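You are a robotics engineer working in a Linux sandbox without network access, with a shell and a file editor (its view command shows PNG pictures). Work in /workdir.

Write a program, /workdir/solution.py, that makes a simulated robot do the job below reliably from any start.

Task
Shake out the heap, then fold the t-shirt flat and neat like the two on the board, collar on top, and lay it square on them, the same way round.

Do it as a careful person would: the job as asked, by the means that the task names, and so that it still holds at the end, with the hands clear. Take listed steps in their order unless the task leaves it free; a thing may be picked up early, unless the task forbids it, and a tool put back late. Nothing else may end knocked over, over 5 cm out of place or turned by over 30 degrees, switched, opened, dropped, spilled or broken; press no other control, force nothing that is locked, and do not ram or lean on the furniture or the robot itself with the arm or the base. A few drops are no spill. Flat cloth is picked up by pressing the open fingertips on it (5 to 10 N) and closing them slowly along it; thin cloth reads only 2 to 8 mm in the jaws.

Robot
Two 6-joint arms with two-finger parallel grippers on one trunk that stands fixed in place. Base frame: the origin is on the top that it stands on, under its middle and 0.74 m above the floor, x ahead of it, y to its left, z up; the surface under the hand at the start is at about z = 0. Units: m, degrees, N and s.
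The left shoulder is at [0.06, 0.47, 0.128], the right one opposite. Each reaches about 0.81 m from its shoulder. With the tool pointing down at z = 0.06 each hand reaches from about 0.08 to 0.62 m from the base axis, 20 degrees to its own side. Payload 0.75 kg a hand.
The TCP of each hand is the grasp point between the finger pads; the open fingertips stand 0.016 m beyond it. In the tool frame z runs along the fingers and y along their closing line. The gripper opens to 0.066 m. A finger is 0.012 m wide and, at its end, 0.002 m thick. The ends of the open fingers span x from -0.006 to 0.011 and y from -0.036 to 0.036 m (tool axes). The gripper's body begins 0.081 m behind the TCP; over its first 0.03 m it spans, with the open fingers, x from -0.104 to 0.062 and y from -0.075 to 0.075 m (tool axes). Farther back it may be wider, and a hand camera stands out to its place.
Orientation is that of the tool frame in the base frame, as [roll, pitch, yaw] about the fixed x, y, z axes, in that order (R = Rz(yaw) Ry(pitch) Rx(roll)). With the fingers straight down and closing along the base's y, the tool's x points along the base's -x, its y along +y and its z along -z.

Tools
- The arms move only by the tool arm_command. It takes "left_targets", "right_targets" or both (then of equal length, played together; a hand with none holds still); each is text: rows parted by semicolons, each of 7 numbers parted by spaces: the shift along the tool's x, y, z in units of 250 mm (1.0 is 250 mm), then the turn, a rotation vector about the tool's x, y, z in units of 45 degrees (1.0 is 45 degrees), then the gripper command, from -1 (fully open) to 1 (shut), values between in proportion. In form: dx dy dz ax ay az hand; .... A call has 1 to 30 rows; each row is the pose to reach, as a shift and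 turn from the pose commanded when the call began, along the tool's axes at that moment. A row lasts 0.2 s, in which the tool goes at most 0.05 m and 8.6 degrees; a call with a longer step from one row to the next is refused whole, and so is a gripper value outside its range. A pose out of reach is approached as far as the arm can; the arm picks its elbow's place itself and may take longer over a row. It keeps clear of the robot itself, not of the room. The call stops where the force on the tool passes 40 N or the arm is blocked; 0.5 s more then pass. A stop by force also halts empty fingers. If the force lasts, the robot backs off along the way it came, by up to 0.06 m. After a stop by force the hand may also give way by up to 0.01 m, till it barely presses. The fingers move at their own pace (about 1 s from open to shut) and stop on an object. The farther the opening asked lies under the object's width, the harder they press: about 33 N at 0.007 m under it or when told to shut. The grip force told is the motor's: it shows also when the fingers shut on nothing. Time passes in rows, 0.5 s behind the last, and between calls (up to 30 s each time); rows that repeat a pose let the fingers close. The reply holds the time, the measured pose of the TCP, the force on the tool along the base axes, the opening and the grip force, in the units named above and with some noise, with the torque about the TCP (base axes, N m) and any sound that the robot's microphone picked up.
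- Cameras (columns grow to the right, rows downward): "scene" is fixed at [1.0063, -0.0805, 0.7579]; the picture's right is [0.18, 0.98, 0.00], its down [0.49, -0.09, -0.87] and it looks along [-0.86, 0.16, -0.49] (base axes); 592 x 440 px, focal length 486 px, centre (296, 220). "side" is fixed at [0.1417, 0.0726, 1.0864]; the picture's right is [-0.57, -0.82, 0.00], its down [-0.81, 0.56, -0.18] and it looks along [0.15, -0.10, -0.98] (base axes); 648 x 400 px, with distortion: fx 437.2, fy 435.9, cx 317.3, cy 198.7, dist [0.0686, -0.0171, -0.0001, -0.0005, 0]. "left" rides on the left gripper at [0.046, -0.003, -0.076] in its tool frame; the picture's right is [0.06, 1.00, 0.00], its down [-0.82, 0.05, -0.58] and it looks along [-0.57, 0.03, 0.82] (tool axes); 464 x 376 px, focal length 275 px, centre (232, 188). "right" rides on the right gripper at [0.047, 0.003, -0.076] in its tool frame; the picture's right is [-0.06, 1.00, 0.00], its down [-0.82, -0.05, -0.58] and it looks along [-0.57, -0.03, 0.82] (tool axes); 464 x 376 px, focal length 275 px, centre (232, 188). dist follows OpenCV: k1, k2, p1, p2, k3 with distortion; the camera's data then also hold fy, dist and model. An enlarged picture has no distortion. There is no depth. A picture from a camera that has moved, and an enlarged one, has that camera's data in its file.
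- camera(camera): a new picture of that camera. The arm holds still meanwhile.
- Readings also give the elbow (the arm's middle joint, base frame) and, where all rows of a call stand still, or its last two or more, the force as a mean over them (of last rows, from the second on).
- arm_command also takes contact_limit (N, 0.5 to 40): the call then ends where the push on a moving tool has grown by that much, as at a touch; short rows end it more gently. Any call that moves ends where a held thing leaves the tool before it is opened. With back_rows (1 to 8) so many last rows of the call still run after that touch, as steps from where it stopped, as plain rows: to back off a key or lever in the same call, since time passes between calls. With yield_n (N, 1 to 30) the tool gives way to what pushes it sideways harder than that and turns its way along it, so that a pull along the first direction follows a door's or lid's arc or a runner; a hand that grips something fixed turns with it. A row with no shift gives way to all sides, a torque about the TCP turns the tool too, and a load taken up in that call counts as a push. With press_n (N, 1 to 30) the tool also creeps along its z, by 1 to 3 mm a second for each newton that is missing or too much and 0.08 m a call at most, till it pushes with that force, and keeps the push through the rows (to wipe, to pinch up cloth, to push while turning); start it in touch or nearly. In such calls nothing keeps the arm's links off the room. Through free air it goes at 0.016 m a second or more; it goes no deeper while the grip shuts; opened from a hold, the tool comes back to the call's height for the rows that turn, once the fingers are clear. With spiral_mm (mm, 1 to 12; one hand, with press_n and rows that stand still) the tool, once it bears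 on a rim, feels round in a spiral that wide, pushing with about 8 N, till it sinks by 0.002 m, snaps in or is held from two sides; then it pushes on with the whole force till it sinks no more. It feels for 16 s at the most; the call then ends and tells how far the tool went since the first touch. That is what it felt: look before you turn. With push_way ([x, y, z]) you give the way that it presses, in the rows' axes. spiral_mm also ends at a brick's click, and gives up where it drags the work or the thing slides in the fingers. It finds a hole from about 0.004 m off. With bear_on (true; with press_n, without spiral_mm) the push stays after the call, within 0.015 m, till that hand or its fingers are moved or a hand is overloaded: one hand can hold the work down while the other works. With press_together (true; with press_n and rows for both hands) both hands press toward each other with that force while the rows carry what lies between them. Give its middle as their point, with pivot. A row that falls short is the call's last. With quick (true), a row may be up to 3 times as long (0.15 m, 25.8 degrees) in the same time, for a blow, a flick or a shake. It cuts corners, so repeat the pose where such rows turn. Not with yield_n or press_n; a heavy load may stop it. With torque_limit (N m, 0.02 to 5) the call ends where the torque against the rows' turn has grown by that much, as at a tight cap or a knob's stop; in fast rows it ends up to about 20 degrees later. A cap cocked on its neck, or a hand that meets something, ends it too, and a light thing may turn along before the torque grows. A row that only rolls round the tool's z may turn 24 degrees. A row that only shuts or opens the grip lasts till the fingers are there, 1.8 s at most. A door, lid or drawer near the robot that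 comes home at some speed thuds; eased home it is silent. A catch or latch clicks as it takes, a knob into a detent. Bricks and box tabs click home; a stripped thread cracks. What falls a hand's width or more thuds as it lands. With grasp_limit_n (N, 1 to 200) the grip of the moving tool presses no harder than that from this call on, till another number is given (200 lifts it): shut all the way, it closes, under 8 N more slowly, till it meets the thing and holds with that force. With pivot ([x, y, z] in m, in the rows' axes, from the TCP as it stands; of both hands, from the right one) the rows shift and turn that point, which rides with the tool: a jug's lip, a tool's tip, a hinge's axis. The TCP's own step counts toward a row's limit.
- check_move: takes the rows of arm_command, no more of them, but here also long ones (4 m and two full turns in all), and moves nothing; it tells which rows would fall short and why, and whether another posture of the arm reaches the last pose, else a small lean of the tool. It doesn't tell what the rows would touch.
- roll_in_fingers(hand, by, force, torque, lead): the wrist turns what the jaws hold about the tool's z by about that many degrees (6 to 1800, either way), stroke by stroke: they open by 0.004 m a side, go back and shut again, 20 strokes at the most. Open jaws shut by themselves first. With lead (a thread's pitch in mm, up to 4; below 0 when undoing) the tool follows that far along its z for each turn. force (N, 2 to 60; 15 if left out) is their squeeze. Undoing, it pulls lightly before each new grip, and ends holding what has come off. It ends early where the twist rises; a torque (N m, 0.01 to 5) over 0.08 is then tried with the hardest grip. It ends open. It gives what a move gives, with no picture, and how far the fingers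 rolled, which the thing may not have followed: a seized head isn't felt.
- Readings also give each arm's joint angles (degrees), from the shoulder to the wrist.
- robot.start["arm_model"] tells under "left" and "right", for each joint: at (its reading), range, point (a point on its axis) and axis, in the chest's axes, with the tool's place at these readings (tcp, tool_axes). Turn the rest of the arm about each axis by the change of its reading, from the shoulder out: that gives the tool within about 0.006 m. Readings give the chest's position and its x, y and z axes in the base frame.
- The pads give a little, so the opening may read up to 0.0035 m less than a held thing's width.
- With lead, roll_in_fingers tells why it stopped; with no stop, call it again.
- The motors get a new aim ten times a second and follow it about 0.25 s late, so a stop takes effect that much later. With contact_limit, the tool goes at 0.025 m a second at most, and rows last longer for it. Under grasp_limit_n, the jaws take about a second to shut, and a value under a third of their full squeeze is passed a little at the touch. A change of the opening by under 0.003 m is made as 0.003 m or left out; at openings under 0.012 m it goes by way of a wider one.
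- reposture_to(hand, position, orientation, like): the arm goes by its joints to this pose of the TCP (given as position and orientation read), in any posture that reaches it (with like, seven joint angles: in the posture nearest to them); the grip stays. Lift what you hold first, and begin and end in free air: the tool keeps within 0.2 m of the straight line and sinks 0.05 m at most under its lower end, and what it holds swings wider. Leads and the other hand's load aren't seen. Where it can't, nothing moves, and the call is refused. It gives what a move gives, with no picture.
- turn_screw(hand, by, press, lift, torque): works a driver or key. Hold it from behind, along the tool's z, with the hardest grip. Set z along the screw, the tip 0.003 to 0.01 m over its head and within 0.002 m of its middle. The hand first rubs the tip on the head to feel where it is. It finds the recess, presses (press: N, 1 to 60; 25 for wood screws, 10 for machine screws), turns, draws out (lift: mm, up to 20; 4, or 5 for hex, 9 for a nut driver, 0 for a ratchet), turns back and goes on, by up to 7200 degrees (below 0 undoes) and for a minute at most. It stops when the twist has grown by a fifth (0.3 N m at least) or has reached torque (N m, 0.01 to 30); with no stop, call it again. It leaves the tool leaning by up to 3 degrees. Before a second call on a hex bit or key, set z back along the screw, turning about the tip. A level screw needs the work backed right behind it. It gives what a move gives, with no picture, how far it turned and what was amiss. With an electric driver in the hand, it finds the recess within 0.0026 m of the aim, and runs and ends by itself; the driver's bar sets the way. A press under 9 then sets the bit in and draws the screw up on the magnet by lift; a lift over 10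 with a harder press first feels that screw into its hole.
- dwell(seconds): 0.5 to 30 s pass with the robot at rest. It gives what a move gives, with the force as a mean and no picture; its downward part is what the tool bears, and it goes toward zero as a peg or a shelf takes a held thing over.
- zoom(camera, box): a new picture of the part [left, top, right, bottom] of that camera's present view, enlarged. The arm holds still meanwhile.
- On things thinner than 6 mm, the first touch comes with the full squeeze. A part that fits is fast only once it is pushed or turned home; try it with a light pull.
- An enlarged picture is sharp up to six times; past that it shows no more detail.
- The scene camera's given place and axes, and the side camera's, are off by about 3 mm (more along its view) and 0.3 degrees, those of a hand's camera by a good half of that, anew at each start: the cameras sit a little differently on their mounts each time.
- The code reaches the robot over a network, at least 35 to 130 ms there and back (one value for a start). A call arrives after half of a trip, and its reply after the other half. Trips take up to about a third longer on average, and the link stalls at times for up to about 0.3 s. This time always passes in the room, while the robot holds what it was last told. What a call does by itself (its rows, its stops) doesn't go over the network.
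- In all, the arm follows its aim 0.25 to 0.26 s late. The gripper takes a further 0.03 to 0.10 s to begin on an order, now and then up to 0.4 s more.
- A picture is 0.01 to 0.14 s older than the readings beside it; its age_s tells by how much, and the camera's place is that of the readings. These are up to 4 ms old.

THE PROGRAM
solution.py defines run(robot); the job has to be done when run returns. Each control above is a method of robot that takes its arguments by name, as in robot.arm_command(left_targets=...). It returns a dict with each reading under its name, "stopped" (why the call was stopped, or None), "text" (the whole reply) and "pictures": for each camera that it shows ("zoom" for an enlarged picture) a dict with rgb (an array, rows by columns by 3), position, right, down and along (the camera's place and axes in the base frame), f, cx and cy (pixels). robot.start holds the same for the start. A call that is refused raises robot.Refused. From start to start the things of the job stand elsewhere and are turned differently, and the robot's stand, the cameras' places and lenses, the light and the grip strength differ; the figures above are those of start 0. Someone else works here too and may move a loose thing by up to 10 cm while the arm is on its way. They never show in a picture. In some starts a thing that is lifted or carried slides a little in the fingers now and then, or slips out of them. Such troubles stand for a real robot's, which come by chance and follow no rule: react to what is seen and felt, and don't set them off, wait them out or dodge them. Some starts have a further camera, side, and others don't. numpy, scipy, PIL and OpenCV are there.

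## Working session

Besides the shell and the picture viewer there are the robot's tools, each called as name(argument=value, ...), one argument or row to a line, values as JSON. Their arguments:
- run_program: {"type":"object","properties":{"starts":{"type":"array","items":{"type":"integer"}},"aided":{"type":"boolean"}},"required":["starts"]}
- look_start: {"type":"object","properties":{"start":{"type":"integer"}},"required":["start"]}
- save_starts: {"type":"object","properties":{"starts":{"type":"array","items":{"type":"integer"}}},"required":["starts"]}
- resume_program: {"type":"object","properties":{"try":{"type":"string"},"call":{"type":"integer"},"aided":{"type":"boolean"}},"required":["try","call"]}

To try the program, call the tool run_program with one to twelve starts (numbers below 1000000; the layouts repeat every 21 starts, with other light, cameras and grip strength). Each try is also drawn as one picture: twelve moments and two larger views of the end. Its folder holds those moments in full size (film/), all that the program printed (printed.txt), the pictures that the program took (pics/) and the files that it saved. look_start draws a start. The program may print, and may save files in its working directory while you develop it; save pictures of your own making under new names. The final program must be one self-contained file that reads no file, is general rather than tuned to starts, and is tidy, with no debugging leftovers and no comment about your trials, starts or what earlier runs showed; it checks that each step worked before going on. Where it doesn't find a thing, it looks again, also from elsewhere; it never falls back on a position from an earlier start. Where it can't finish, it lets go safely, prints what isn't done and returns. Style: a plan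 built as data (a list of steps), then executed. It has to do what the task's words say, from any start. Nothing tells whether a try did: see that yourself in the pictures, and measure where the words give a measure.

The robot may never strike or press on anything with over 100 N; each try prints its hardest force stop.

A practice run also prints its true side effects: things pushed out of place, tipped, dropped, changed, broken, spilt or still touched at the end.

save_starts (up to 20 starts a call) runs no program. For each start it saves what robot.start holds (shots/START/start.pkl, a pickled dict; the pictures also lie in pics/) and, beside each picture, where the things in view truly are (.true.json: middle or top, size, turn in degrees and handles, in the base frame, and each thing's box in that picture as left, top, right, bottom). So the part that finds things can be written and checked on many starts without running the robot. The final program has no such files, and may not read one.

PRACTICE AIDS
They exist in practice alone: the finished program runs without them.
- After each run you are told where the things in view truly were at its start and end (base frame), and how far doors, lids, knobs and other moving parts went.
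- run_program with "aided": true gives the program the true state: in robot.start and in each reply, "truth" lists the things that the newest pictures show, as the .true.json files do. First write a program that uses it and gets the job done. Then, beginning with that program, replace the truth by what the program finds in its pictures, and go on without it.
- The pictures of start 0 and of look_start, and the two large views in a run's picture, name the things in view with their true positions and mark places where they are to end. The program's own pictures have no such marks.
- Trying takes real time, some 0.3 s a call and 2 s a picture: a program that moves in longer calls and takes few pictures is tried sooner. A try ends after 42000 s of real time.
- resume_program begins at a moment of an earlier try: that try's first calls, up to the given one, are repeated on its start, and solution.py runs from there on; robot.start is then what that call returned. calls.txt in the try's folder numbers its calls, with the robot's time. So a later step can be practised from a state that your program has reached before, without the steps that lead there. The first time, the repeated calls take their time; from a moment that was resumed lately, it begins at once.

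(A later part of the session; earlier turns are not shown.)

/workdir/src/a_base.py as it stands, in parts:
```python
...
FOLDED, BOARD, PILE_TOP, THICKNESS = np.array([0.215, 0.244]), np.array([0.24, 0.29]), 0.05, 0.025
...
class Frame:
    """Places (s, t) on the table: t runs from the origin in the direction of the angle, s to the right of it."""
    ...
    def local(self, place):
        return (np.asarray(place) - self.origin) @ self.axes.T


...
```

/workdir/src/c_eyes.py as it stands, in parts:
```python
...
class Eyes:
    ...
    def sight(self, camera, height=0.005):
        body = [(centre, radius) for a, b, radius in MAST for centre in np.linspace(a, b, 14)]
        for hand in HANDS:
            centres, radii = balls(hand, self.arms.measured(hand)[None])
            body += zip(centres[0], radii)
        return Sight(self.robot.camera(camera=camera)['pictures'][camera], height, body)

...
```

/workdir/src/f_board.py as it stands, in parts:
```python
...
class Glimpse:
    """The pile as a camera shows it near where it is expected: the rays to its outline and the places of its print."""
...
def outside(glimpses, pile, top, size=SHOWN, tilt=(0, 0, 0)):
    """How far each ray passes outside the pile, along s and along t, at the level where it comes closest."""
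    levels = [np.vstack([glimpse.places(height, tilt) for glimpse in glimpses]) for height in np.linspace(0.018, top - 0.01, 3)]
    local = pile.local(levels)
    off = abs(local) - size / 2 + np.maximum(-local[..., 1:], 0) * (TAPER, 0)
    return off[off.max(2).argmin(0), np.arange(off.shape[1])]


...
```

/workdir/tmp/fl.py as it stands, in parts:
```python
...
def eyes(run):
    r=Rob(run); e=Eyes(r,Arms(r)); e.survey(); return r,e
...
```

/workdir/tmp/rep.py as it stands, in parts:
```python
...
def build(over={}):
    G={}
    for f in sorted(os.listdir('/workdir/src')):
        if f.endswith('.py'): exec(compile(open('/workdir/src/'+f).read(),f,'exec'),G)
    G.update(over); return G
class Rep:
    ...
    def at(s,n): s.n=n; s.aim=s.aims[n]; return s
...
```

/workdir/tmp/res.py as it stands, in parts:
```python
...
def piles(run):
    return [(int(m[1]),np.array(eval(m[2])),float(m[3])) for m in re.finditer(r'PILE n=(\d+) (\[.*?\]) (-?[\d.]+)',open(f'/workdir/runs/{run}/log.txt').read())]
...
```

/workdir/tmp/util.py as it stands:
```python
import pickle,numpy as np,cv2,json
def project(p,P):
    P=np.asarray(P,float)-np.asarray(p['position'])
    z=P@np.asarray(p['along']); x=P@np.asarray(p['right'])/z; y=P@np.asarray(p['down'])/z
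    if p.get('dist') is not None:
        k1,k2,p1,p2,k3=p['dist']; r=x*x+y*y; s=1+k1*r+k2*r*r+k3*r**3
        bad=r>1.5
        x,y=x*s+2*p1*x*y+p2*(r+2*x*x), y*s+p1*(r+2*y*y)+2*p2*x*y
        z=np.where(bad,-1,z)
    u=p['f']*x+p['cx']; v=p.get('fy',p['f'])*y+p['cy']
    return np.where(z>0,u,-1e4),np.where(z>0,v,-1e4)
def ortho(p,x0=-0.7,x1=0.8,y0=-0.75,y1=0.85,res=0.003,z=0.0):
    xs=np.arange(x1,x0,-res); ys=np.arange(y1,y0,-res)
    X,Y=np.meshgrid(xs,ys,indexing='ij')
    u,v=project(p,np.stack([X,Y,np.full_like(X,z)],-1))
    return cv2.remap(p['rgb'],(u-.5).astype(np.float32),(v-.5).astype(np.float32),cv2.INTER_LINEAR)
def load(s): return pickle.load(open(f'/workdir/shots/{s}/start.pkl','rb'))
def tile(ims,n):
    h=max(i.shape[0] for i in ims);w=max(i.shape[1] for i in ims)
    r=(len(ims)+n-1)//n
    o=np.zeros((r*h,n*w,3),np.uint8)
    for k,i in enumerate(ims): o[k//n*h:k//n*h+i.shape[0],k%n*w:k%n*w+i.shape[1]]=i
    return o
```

```bash
cd /workdir; cp -r src src_v4; cat tmp/reh.py; sed -n 1,200p sim/h.py | cut -c1-220; wc -l sim/*.py
```

```text
"""rehearse all motions of fold stage without cloth"""
import sys,pickle,time,traceback,os; os.environ['OPENBLAS_NUM_THREADS']='1'; sys.path[:0]=['/workdir/sim']
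from h import build
import numpy as np
PILES=[(-.30,.14,29),(-.215,.145,53),(-.22,.17,58),(-.24,.16,37),(-.34,.15,41),(-.27,.21,50),(-.27,.16,28),(-.33,.2,38),(-.27,.086,50),(-.3,.17,56),(-.3,.2,20),(-.3,.16,24),(-.28,.235,25),(-.29,.07,57),(-.24,.157,53),(-.2,.1,50),(-.27,.22,73),(-.34,.19,55),(-.255,.23,48),(-.33,.17,48),(-.31,.22,18)]
MODE=os.environ.get('MODE','cloth board'); NOISE=float(os.environ.get('NOISE',1))
class Rob:
    def __init__(s,n): s.start=pickle.load(open(f"/workdir/shots/{n}/start.pkl",'rb'))
    def camera(s,camera): return s.start
def one(n):
    G=build(eval(os.environ.get('OVER','{}'))); out=[]; globals().update({k:G[k] for k in('Frame','HANDS','Trouble')})
    job=G['Job'](Rob(n)); A=job.arms; job.hands.park=lambda *a:0; job.survey(); del job.hands.park; S=job.sites; worst=[9,'']; room0=A.room; rows_n=[0]
    def send(rows,options):
        allr={h:rows.get(h,np.tile(A.aim[h],(len(next(iter(rows.values()))),1))) for h in HANDS}; rows_n[0]+=len(allr['left'])+1.5
        for nm,g in [(h,G['clearance'](h,rows[h],A.room)) for h in rows]+[('gap',G['gap_between'](allr))]:
            if g.min()<worst[0]: p=allr.get(nm,allr['left'])[g.argmin()]; worst[:]=g.min(),f"{nm[0]}:{[f.name for f in traceback.extract_stack()[-4:-2]]}{p[:3].round(2)}{p[3:6].round().astype(int)}".replace("'",'')
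        for h,p in rows.items(): A.aim[h]=p[-1].copy()
        return True
    A.send=send; A.measured=lambda h:A.aim[h]; A.holds=lambda h:A.aim[h][6]==0; job.eyes.has_moved=lambda *a:False; job.eyes.look=lambda *a:type('V',(),{'cloth':0})
    job.view=None; ch=job.hands.cheapest; why=['']
    def ch2(o):
        try: return ch(o)
        except Trouble:
            why[0]=' '.join(f"{h[0]}{p[0,:3].round(2)} {G['clearance'](h,p,A.room).max()*1000:.0f}/{G['clearance'](h,p,[]).max()*1000:.0f} r{abs(p[:,5]).min():.0f}" for h,(p,c) in o.items()); raise
    job.hands.cheapest=ch2
    rg=np.random.RandomState(n); x,y,a=PILES[n%21]; B=job.board; strokes=[0]
    def locate(e,m=0): job.eyes.note_pile(Frame(e.origin+rg.normal(0,.005,2)*NOISE,e.angle+rg.normal(0,2)*NOISE)); strokes[0]+=1; job.hands.park()
    B.locate=locate; B.find=lambda:job.eyes.note_pile(Frame((x,y),a)); job.inspect=lambda:0
    class Sh(Frame):
        face_up=True; lacking=0
        def grip(s,side,g,i): return s.place(g*(side,1))
    G['borders']=lambda v,f,axis,l:np.array([[-.168]*len(l),[.168]*len(l)] if axis==0 else [[-.22]*len(l),[.215]*len(l)])
    def stage(name,fn):
        worst[:]=9,''; rows_n[0]=0; strokes[0]=0
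        try: fn(); job.hands.park(); out.append(f'{name} {worst[0]*1000:.0f}'+(worst[1] if worst[0]<0 else '')+(f' x{strokes[0]}' if strokes[0] else ''))
        except Trouble as e:
            w='/'.join([f.name for f in traceback.extract_tb(e.__traceback__)][2:5]); out.append(f'FAIL {name} {str(e)[-9:]} {w} {why[0]}'); A.aim.update({h:G['PARK'][h].copy() for h in HANDS})
    f=job.berth
    def side(grip):
        job.shirt=Sh(f.origin,f.angle); c,poses,_,how=job.by_side(1,G[grip]); job.hands.pinch(poses,None); job.lay(*how)
    job.hands.park()
    if 'cloth' in MODE:
        stage('S',lambda:side('SHOULDER_GRIP')); stage('C',lambda:side('CUFF_GRIP'))
    job.shirt=Sh(f.origin,f.angle); job.ready=job.by_middle; job.length=.24; job.measure_piece=lambda:0; job.piece=job.pocket
    job.view=type('V',(),{'cloth':G['painted'](job.pocket.place([(-.168,0),(.168,0),(.168,.08),(.212,.055),(.265,.155),(.05,.24),(-.265,.155)]))})
    if 'cloth' in MODE: stage('X',job.fold_across)
    if 'board' in MODE: stage('fetch',job.fetch)
    else: B.home=Frame((x,y),a); job.eyes.note_pile(Frame(G['BAY'].origin+rg.uniform(-.014,.014,2)*NOISE,G['BAY'].angle+rg.uniform(-8,8)*NOISE))
    if 'cloth' in MODE: stage('Z',job.fold_sides)
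    if 'board' in MODE: stage('back',job.put_back); out.append(f'{(job.eyes.pile.origin-B.home.origin).round(3)} {job.eyes.pile.angle-B.home.angle:.0f}')
    return f'{n} '+' | '.join(out)
if __name__=='__main__':
    from multiprocessing import Pool
    with Pool(2) as p: print('\n'.join(p.map(one,[int(a) for a in sys.argv[1:]] or range(21),1)))
"""stand-in harness: python h.py FIRST LAST flat|heap|strip start:seed ... [K=V ...]"""
import sys,os,time,traceback,pickle
os.environ['OPENBLAS_NUM_THREADS']='1'
sys.path[:0]=['/workdir/sim','/workdir/tmp']
import numpy as np,cv2
cv2.setNumThreads(1)
from fake import Fake
from util import tile
def build(over={}):
    G={}
    for f in sorted(os.listdir('/workdir/src')):
        if f.endswith('.py'): exec(compile(open('/workdir/src/'+f).read(),f,'exec'),G)
    G.update(over); return G
def play(start,seed,state,first,last,over={},cl={},film=False):
    G=build(over); par=dict(bend=.008,comp=.12,shear=1.); par.update(cl)
    r=Fake(start,seed,None,film=film,**par); job=G['Job'](r); ims=[]; log=[]
    def snap(tag,c=(.13,.1),w=.8):
        a=r.top(c,w,over.get('PX',200)).copy(); cv2.putText(a,f'{start}:{seed} {tag} {r.t:.0f}',(2,11),0,.38,(255,255,0),1); ims.append(a)
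    req=G['require']
    def soft(c,m):
        if not c and sys._getframe(1).f_code.co_name in('measure_piece','inspect') and not over.get('STRICT'): log.append('!'+m)
        else: req(c,m)
    G['require']=soft
    co=G['cheapest_of']
    def co2(plan,choices,*m):
        why=[]
        def p2(*c):
            try: o=plan(*c); why.append(round(float(o[0]),1)); return o
            except G['Trouble'] as e: why.append(str(e)[-14:]); raise
        try: return co(p2,choices,*m)
        finally:
            if over.get('WHY'): log.append([(i,w) for i,w in enumerate(why) if not isinstance(w,str)])
    G['cheapest_of']=co2
    ch=G['Hands'].cheapest
    def ch2(self,options):
        try: return ch(self,options)
        except G['Trouble']:
            if over.get('WHY',0)>1: log.append({h:(p[0,:3].round(2).tolist(),round(float(G['clearance'](h,p,self.arms.room).max()),3),round(float(abs(p[:,5]).min()))) for h,(p,c) in options.items()})
            raise
    G['Hands'].cheapest=ch2
    bf=G['Job'].by_middle
    def bf2(self,*a):
        try: return bf(self,*a)
        except G['Trouble'] as e:
            if over.get('WHY'): log.append(f'mid:{str(e)[-12:]}')
            raise
    G['Job'].by_middle=bf2
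    ca=G['Hands'].carry
    def ca2(self,*a,**k):
        ca(self,*a,**k)
        if over.get('CARRY_PIC') and sys._getframe(1).f_code.co_name.startswith('fold'): r.film,f=[],r.film; r.shot(); ims.append(r.film[0][1][10:210,20:220].copy()); r.film=f
    G['Hands'].carry=ca2
    rg=np.random.RandomState(seed+start); B=job.board
    B.find=lambda:job.eyes.note_pile(G['Frame'](r.pile[:2],r.pyaw+90))
    def bring(goal,*a):
        r.move_pile(goal.origin+rg.uniform(-.012,.012,2),goal.angle-90+rg.uniform(-6,6)); B.locate(goal)
        log.append(f"pile err {np.round((job.eyes.pile.origin-r.pile[:2])*1000)} {G['wrap'](job.eyes.pile.angle-r.pyaw-90):.1f}")
    B.bring=bring
    ho=G['Hands'].hoist
    def ho2(self,places):
        ho(self,places)
        if over.get('HANG_PIC'):
            log.append({h:[r.c.UV[list(a['att'])][:,:2].min(0).round(2).tolist(),r.c.UV[list(a['att'])][:,:2].max(0).round(2).tolist()] for h,a in r.A.items() if a['held']})
            m=(r.A['left']['p']+r.A['right']['p'])/2; d=r.A['left']['p']-r.A['right']['p']; d[2]=0; d/=np.linalg.norm(d); al=np.cross([0,0,1],d); m[2]=.27
            ims.append(r.render(m-al*1.2,np.stack([d*-np.sign(np.cross([0,0,-1],al)@d)*-1,[0,0,-1],al],1),380,100,100,200,200).copy())
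    G['Hands'].hoist=ho2
    for nm in('lay','trail'):
        def w(self,*a,_f=getattr(G['Job'],nm),_n=nm): _f(self,*a); snap(_n)
        setattr(G['Job'],nm,w)
    ok=True
    try:
        job.survey(); log.clear()
        if state is not None:
            state(r.c,job)
            for i in range(30): r.c.step()
            if first>1: job.view=job.eyes.look(); job.unseen=job.view.cloth&False; job.shirt=G['Shirt'](job.view,None,job.unseen)
        for i in range(first,last+1):
            name,fn,_=G['PLAN'][i]
            fn(job)
            if fn.__name__=='fold_sides': snap('end',r.pile[:2],.45); log.append(str(r.score()))
            elif fn.__name__=='fold_across': snap('across'); log.append(f'len {job.length:.3f}')
    except G['Trouble'] as e:
        ok=False; log.append('TROUBLE '+str(e)+' @'+'/'.join(f'{f.name}:{f.lineno}' for f in traceback.extract_tb(e.__traceback__)[1:])); snap('trouble')
    return dict(ok=ok,log=log,ims=ims,r=r,job=job,G=G)
def parse(av):
    over={};cl={};jobs=[]
    for a in av:
        if '=' in a:
            k,v=a.split('='); (cl if k in('bend','mu','mug','th','shear','comp','slip','side','ghost','double') else over)[k]=eval(v)
        else: jobs.append(tuple(map(int,a.split(':'))))
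    return over,cl,jobs
def one(a):
    (start,seed),first,last,mode,over,cl=a; t0=time.time(); rg=np.random.RandomState(seed)
    def flat(c,job):
        ang=[115,-60,25,205][seed%4]+rg.uniform(-8,8); c.flat([(.2,.12),(.2,.13),(.23,.17),(.2,.15)][seed%4],ang,up=bool(seed//4%2))
    try: o=play(start,seed,flat if mode=='flat' else None,first,last,over,cl,film=over.get('FILM',0))
    except Exception: return f'{start}:{seed} CRASH '+traceback.format_exc()[-700:],[],[]
    r=o['r']; return f"{start}:{seed} t={r.t:.0f} awake={r.awake:.0f} calls={r.calls} wall={time.time()-t0:.0f} {o['log']} {r.notes[:5]}",o['ims'],[a for t,a in r.film or []]
if __name__=='__main__':
    from multiprocessing import Pool
    first,last,mode=int(sys.argv[1]),int(sys.argv[2]),sys.argv[3]; over,cl,jobs=parse(sys.argv[4:])
    with Pool(2) as p: res=p.map(one,[(j,first,last,mode,over,cl) for j in jobs],1)
    n=max(max(len(x[1]) for x in res),1); ims=[]
    for t,a,f in res: print(t); ims+=a+[np.zeros((1,1,3),'u1')]*(n-len(a))
    if n<=4: n*=2
    cv2.imwrite('/workdir/tmp/'+over.get('OUT','o')+'.png',tile(ims,n)[...,::-1])
    if res[0][2]: cv2.imwrite('/workdir/tmp/f.png',tile(res[0][2][:63],9)[...,::-1])
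  353 sim/cloth.py
  273 sim/fake.py
  107 sim/h.py
  174 sim/jit.py
   21 sim/l1.py
   32 sim/l2.py
   13 sim/l3.py
   12 sim/l4.py
   71 sim/lab.py
   18 sim/mkheap.py
   18 sim/mkheap1.py
   26 sim/t1.py
    7 sim/t2.py
   30 sim/t3.py
   19 sim/t4.py
   12 sim/whole.py
   31 sim/zl.py
 1217 total
```

```bash
cd /workdir/tmp; cat res.py | cut -c1-250; grep -hE 'JUT' ../runs/016_start*/log.txt | wc -l; python res.py 016 21 22 26 28 29 31 39
```

```text
"""res.py RUN lanes : result pictures in the pile's true frame (collar up), outline of the pile and +-2.5cm"""
from v import *
import ast
def events(run):
    L=open(f'/workdir/runs/{run}/log.txt').read().splitlines(); n=0; out=[]; cur=None
    for l in L:
        m=re.match(r'\[(\d+) ',l)
        if m: n=int(m[1]); cur=None
        if l.startswith('  NOW'):
            if cur is None: cur=[]; out.append((n,cur))
            cur.append(ast.literal_eval(l[6:]))
    return out
def piles(run):
    return [(int(m[1]),np.array(eval(m[2])),float(m[3])) for m in re.finditer(r'PILE n=(\d+) (\[.*?\]) (-?[\d.]+)',open(f'/workdir/runs/{run}/log.txt').read())]
def inframe(f,o,ang,z,px=300,w=.36):
    p=pic(f); a=np.radians(ang); T=np.array([np.cos(a),np.sin(a)]); S=np.array([T[1],-T[0]])
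    g=(np.arange(px)+.5)/px*w-w/2; s,t=np.meshgrid(g,-g); P=o+s[...,None]*S+t[...,None]*T
    u,v=project(p,np.concatenate([P,np.full((px,px,1),z)],-1).reshape(-1,3))
    im=cv2.remap(p['rgb'],(u-.5).reshape(px,px).astype('f4'),(v-.5).reshape(px,px).astype('f4'),cv2.INTER_CUBIC)
    return (255*(im/255.)**.8).astype('u1'),lambda q:(int(round(px/2+(np.array(q[:2])-o)@S/w*px)),int(round(px/2-(np.array(q[:2])-o)@T/w*px))),(S,T)
if __name__=='__main__':
    ims=[]; px=int(os.environ.get('PX',300))
    for s in sys.argv[2:]:
        run=f'{sys.argv[1]}_start{s}'; C=calls(run)
        for n,T in events(run):
            F=sorted([t for t in T if t['name'].startswith('folded')],key=lambda t:-t['centre'][2]); sh=[t for t in T if 'own_corners' in t]
            if F: o,ang=np.array(F[0]['centre'][:2]),F[0]['yaw']+90
            else: _,o,ang=[p for p in piles(run) if p[0]<=n][-1]
            for cam in os.environ.get('CAMS','zside').split(','):
                c=[c for c in C if c[1]==cam and n-6<=c[0]<=n]
                if not c: continue
                im,to,(S,Tt)=inframe(c[-1][4],o,ang,.062,px)
                for m,col in((0,(0,255,0)),(.025,(255,255,0))):
                    cv2.rectangle(im,to(o-S*(.1075+m)+Tt*(.122+m)),to(o+S*(.1075+m)-Tt*(.122+m)),col,1)
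                if sh:
                    for q in sh[0]['own_corners']: cv2.circle(im,to(q),3,(0,255,255),1)
                    cv2.circle(im,to(sh[0]['neck']),3,(255,255,255),-1)
                cv2.putText(im,f"{s}:{n} {'T' if F else 'fit'} top={sh[0].get('top_z') if sh else ''}",(2,11),0,.4,(0,0,255),1); ims.append(im)
    cv2.imwrite('o.png',tile(ims,int(os.environ.get('N',6)))[...,::-1])
8
```

View /workdir/tmp/o.png

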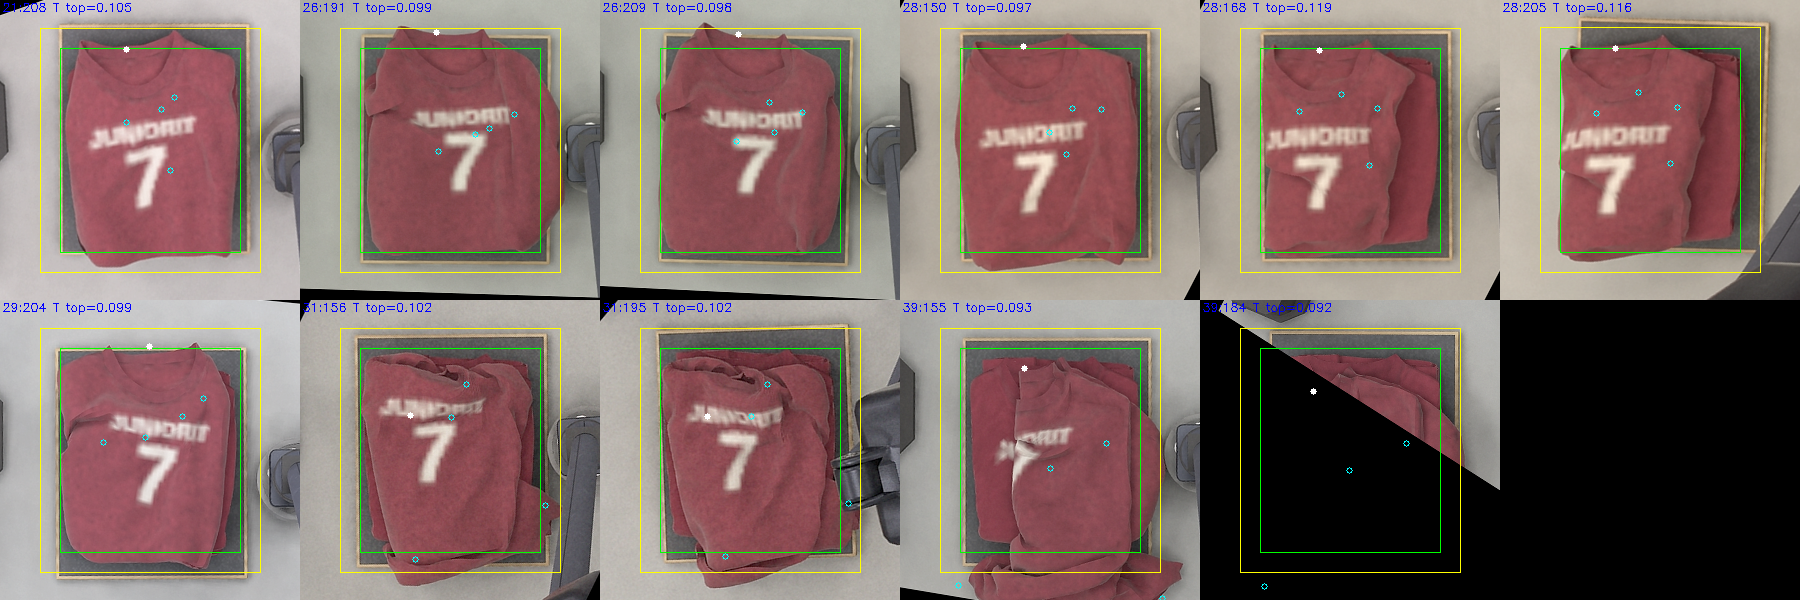

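```bash
cd /workdir/tmp; cat > ins.py <<'E'
from rep import *
from res import piles
G=build(); globals().update({k:G[k] for k in 'GRID Frame bearing distance area Glimpse outside Trouble PILE_TOP'.split()})
for s in sys.argv[2:]:
    R=Rep(G,f'{sys.argv[1]}_start{s}')
    for n,(cam,f) in R.files.items():
        if cam=='side' and R.where[n].startswith('inspect'):
            _,o,a=[p for p in piles(R.run) if p[0]<=n][-1]; P=Frame(o,a); R.at(n); out=f'{s}:{n}'
            for c in('side','scene'):
                try: g=Glimpse(R.eyes.sight(c,PILE_TOP+.015),R.eyes.tint,P,.1)
                except Trouble: out+=' none'; continue
                J=outside([g],P,PILE_TOP+.035).max(1); M=P.local(g.marks) if len(g.marks) else np.zeros((1,2))
                out+=f" | {c} n={len(J)} jut {np.round(np.percentile(J,(50,90,97))*1000) if len(J) else ''} area {len(M)*.0625:.0f} c {np.round(M.mean(0)*1000)} lo {np.percentile(M[:,1],2)*1000:.0f} h {np.ptp(np.percentile(M[:,1],(2,98)))*1000:.0f}"
            print(out)
E
python ins.py 016 21 22 26 28 29 31 39
```

```text
21:203 | side n=149 jut [ 1. 13. 17.] area 38 c [-6.  5.] lo -58 h 97 | scene n=176 jut [-2. 36. 66.] area 46 c [-19. -30.] lo -88 h 100
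26:186 | side n=130 jut [ 3. 23. 28.] area 33 c [21. 18.] lo -41 h 91 | scene n=155 jut [ 0. 19. 40.] area 44 c [19.  8.] lo -54 h 98
26:204 | side n=138 jut [ 3. 20. 26.] area 35 c [ 9. 16.] lo -44 h 91 | scene n=164 jut [ 1. 20. 39.] area 40 c [ 9. -6.] lo -64 h 91
28:145 | side n=156 jut [ 7. 21. 24.] area 38 c [-16.  -5.] lo -70 h 100 | scene n=59 jut [10. 18. 18.] area 7 c [-38. -51.] lo -65 h 28
28:163 | side n=152 jut [-1. 10. 12.] area 38 c [-35.  -6.] lo -67 h 91 | scene n=56 jut [-1.  2.  2.] area 4 c [-78. -44.] lo -53 h 19
29:199 | side n=126 jut [ 4. 12. 15.] area 34 c [13. 14.] lo -47 h 93 | scene n=161 jut [ 1. 23. 29.] area 33 c [ 14. -28.] lo -89 h 106
31:151 | side n=100 jut [-1.  5. 24.] area 31 c [-25.  29.] lo -30 h 91 | scene n=145 jut [ 0. 48. 62.] area 27 c [ -6. -20.] lo -75 h 88
39:150 | side n=102 jut [-7.  7. 39.] area 17 c [-27.   3.] lo -28 h 53 | scene n=143 jut [ 1. 33. 35.] area 23 c [-19. -15.] lo -46 h 85
```

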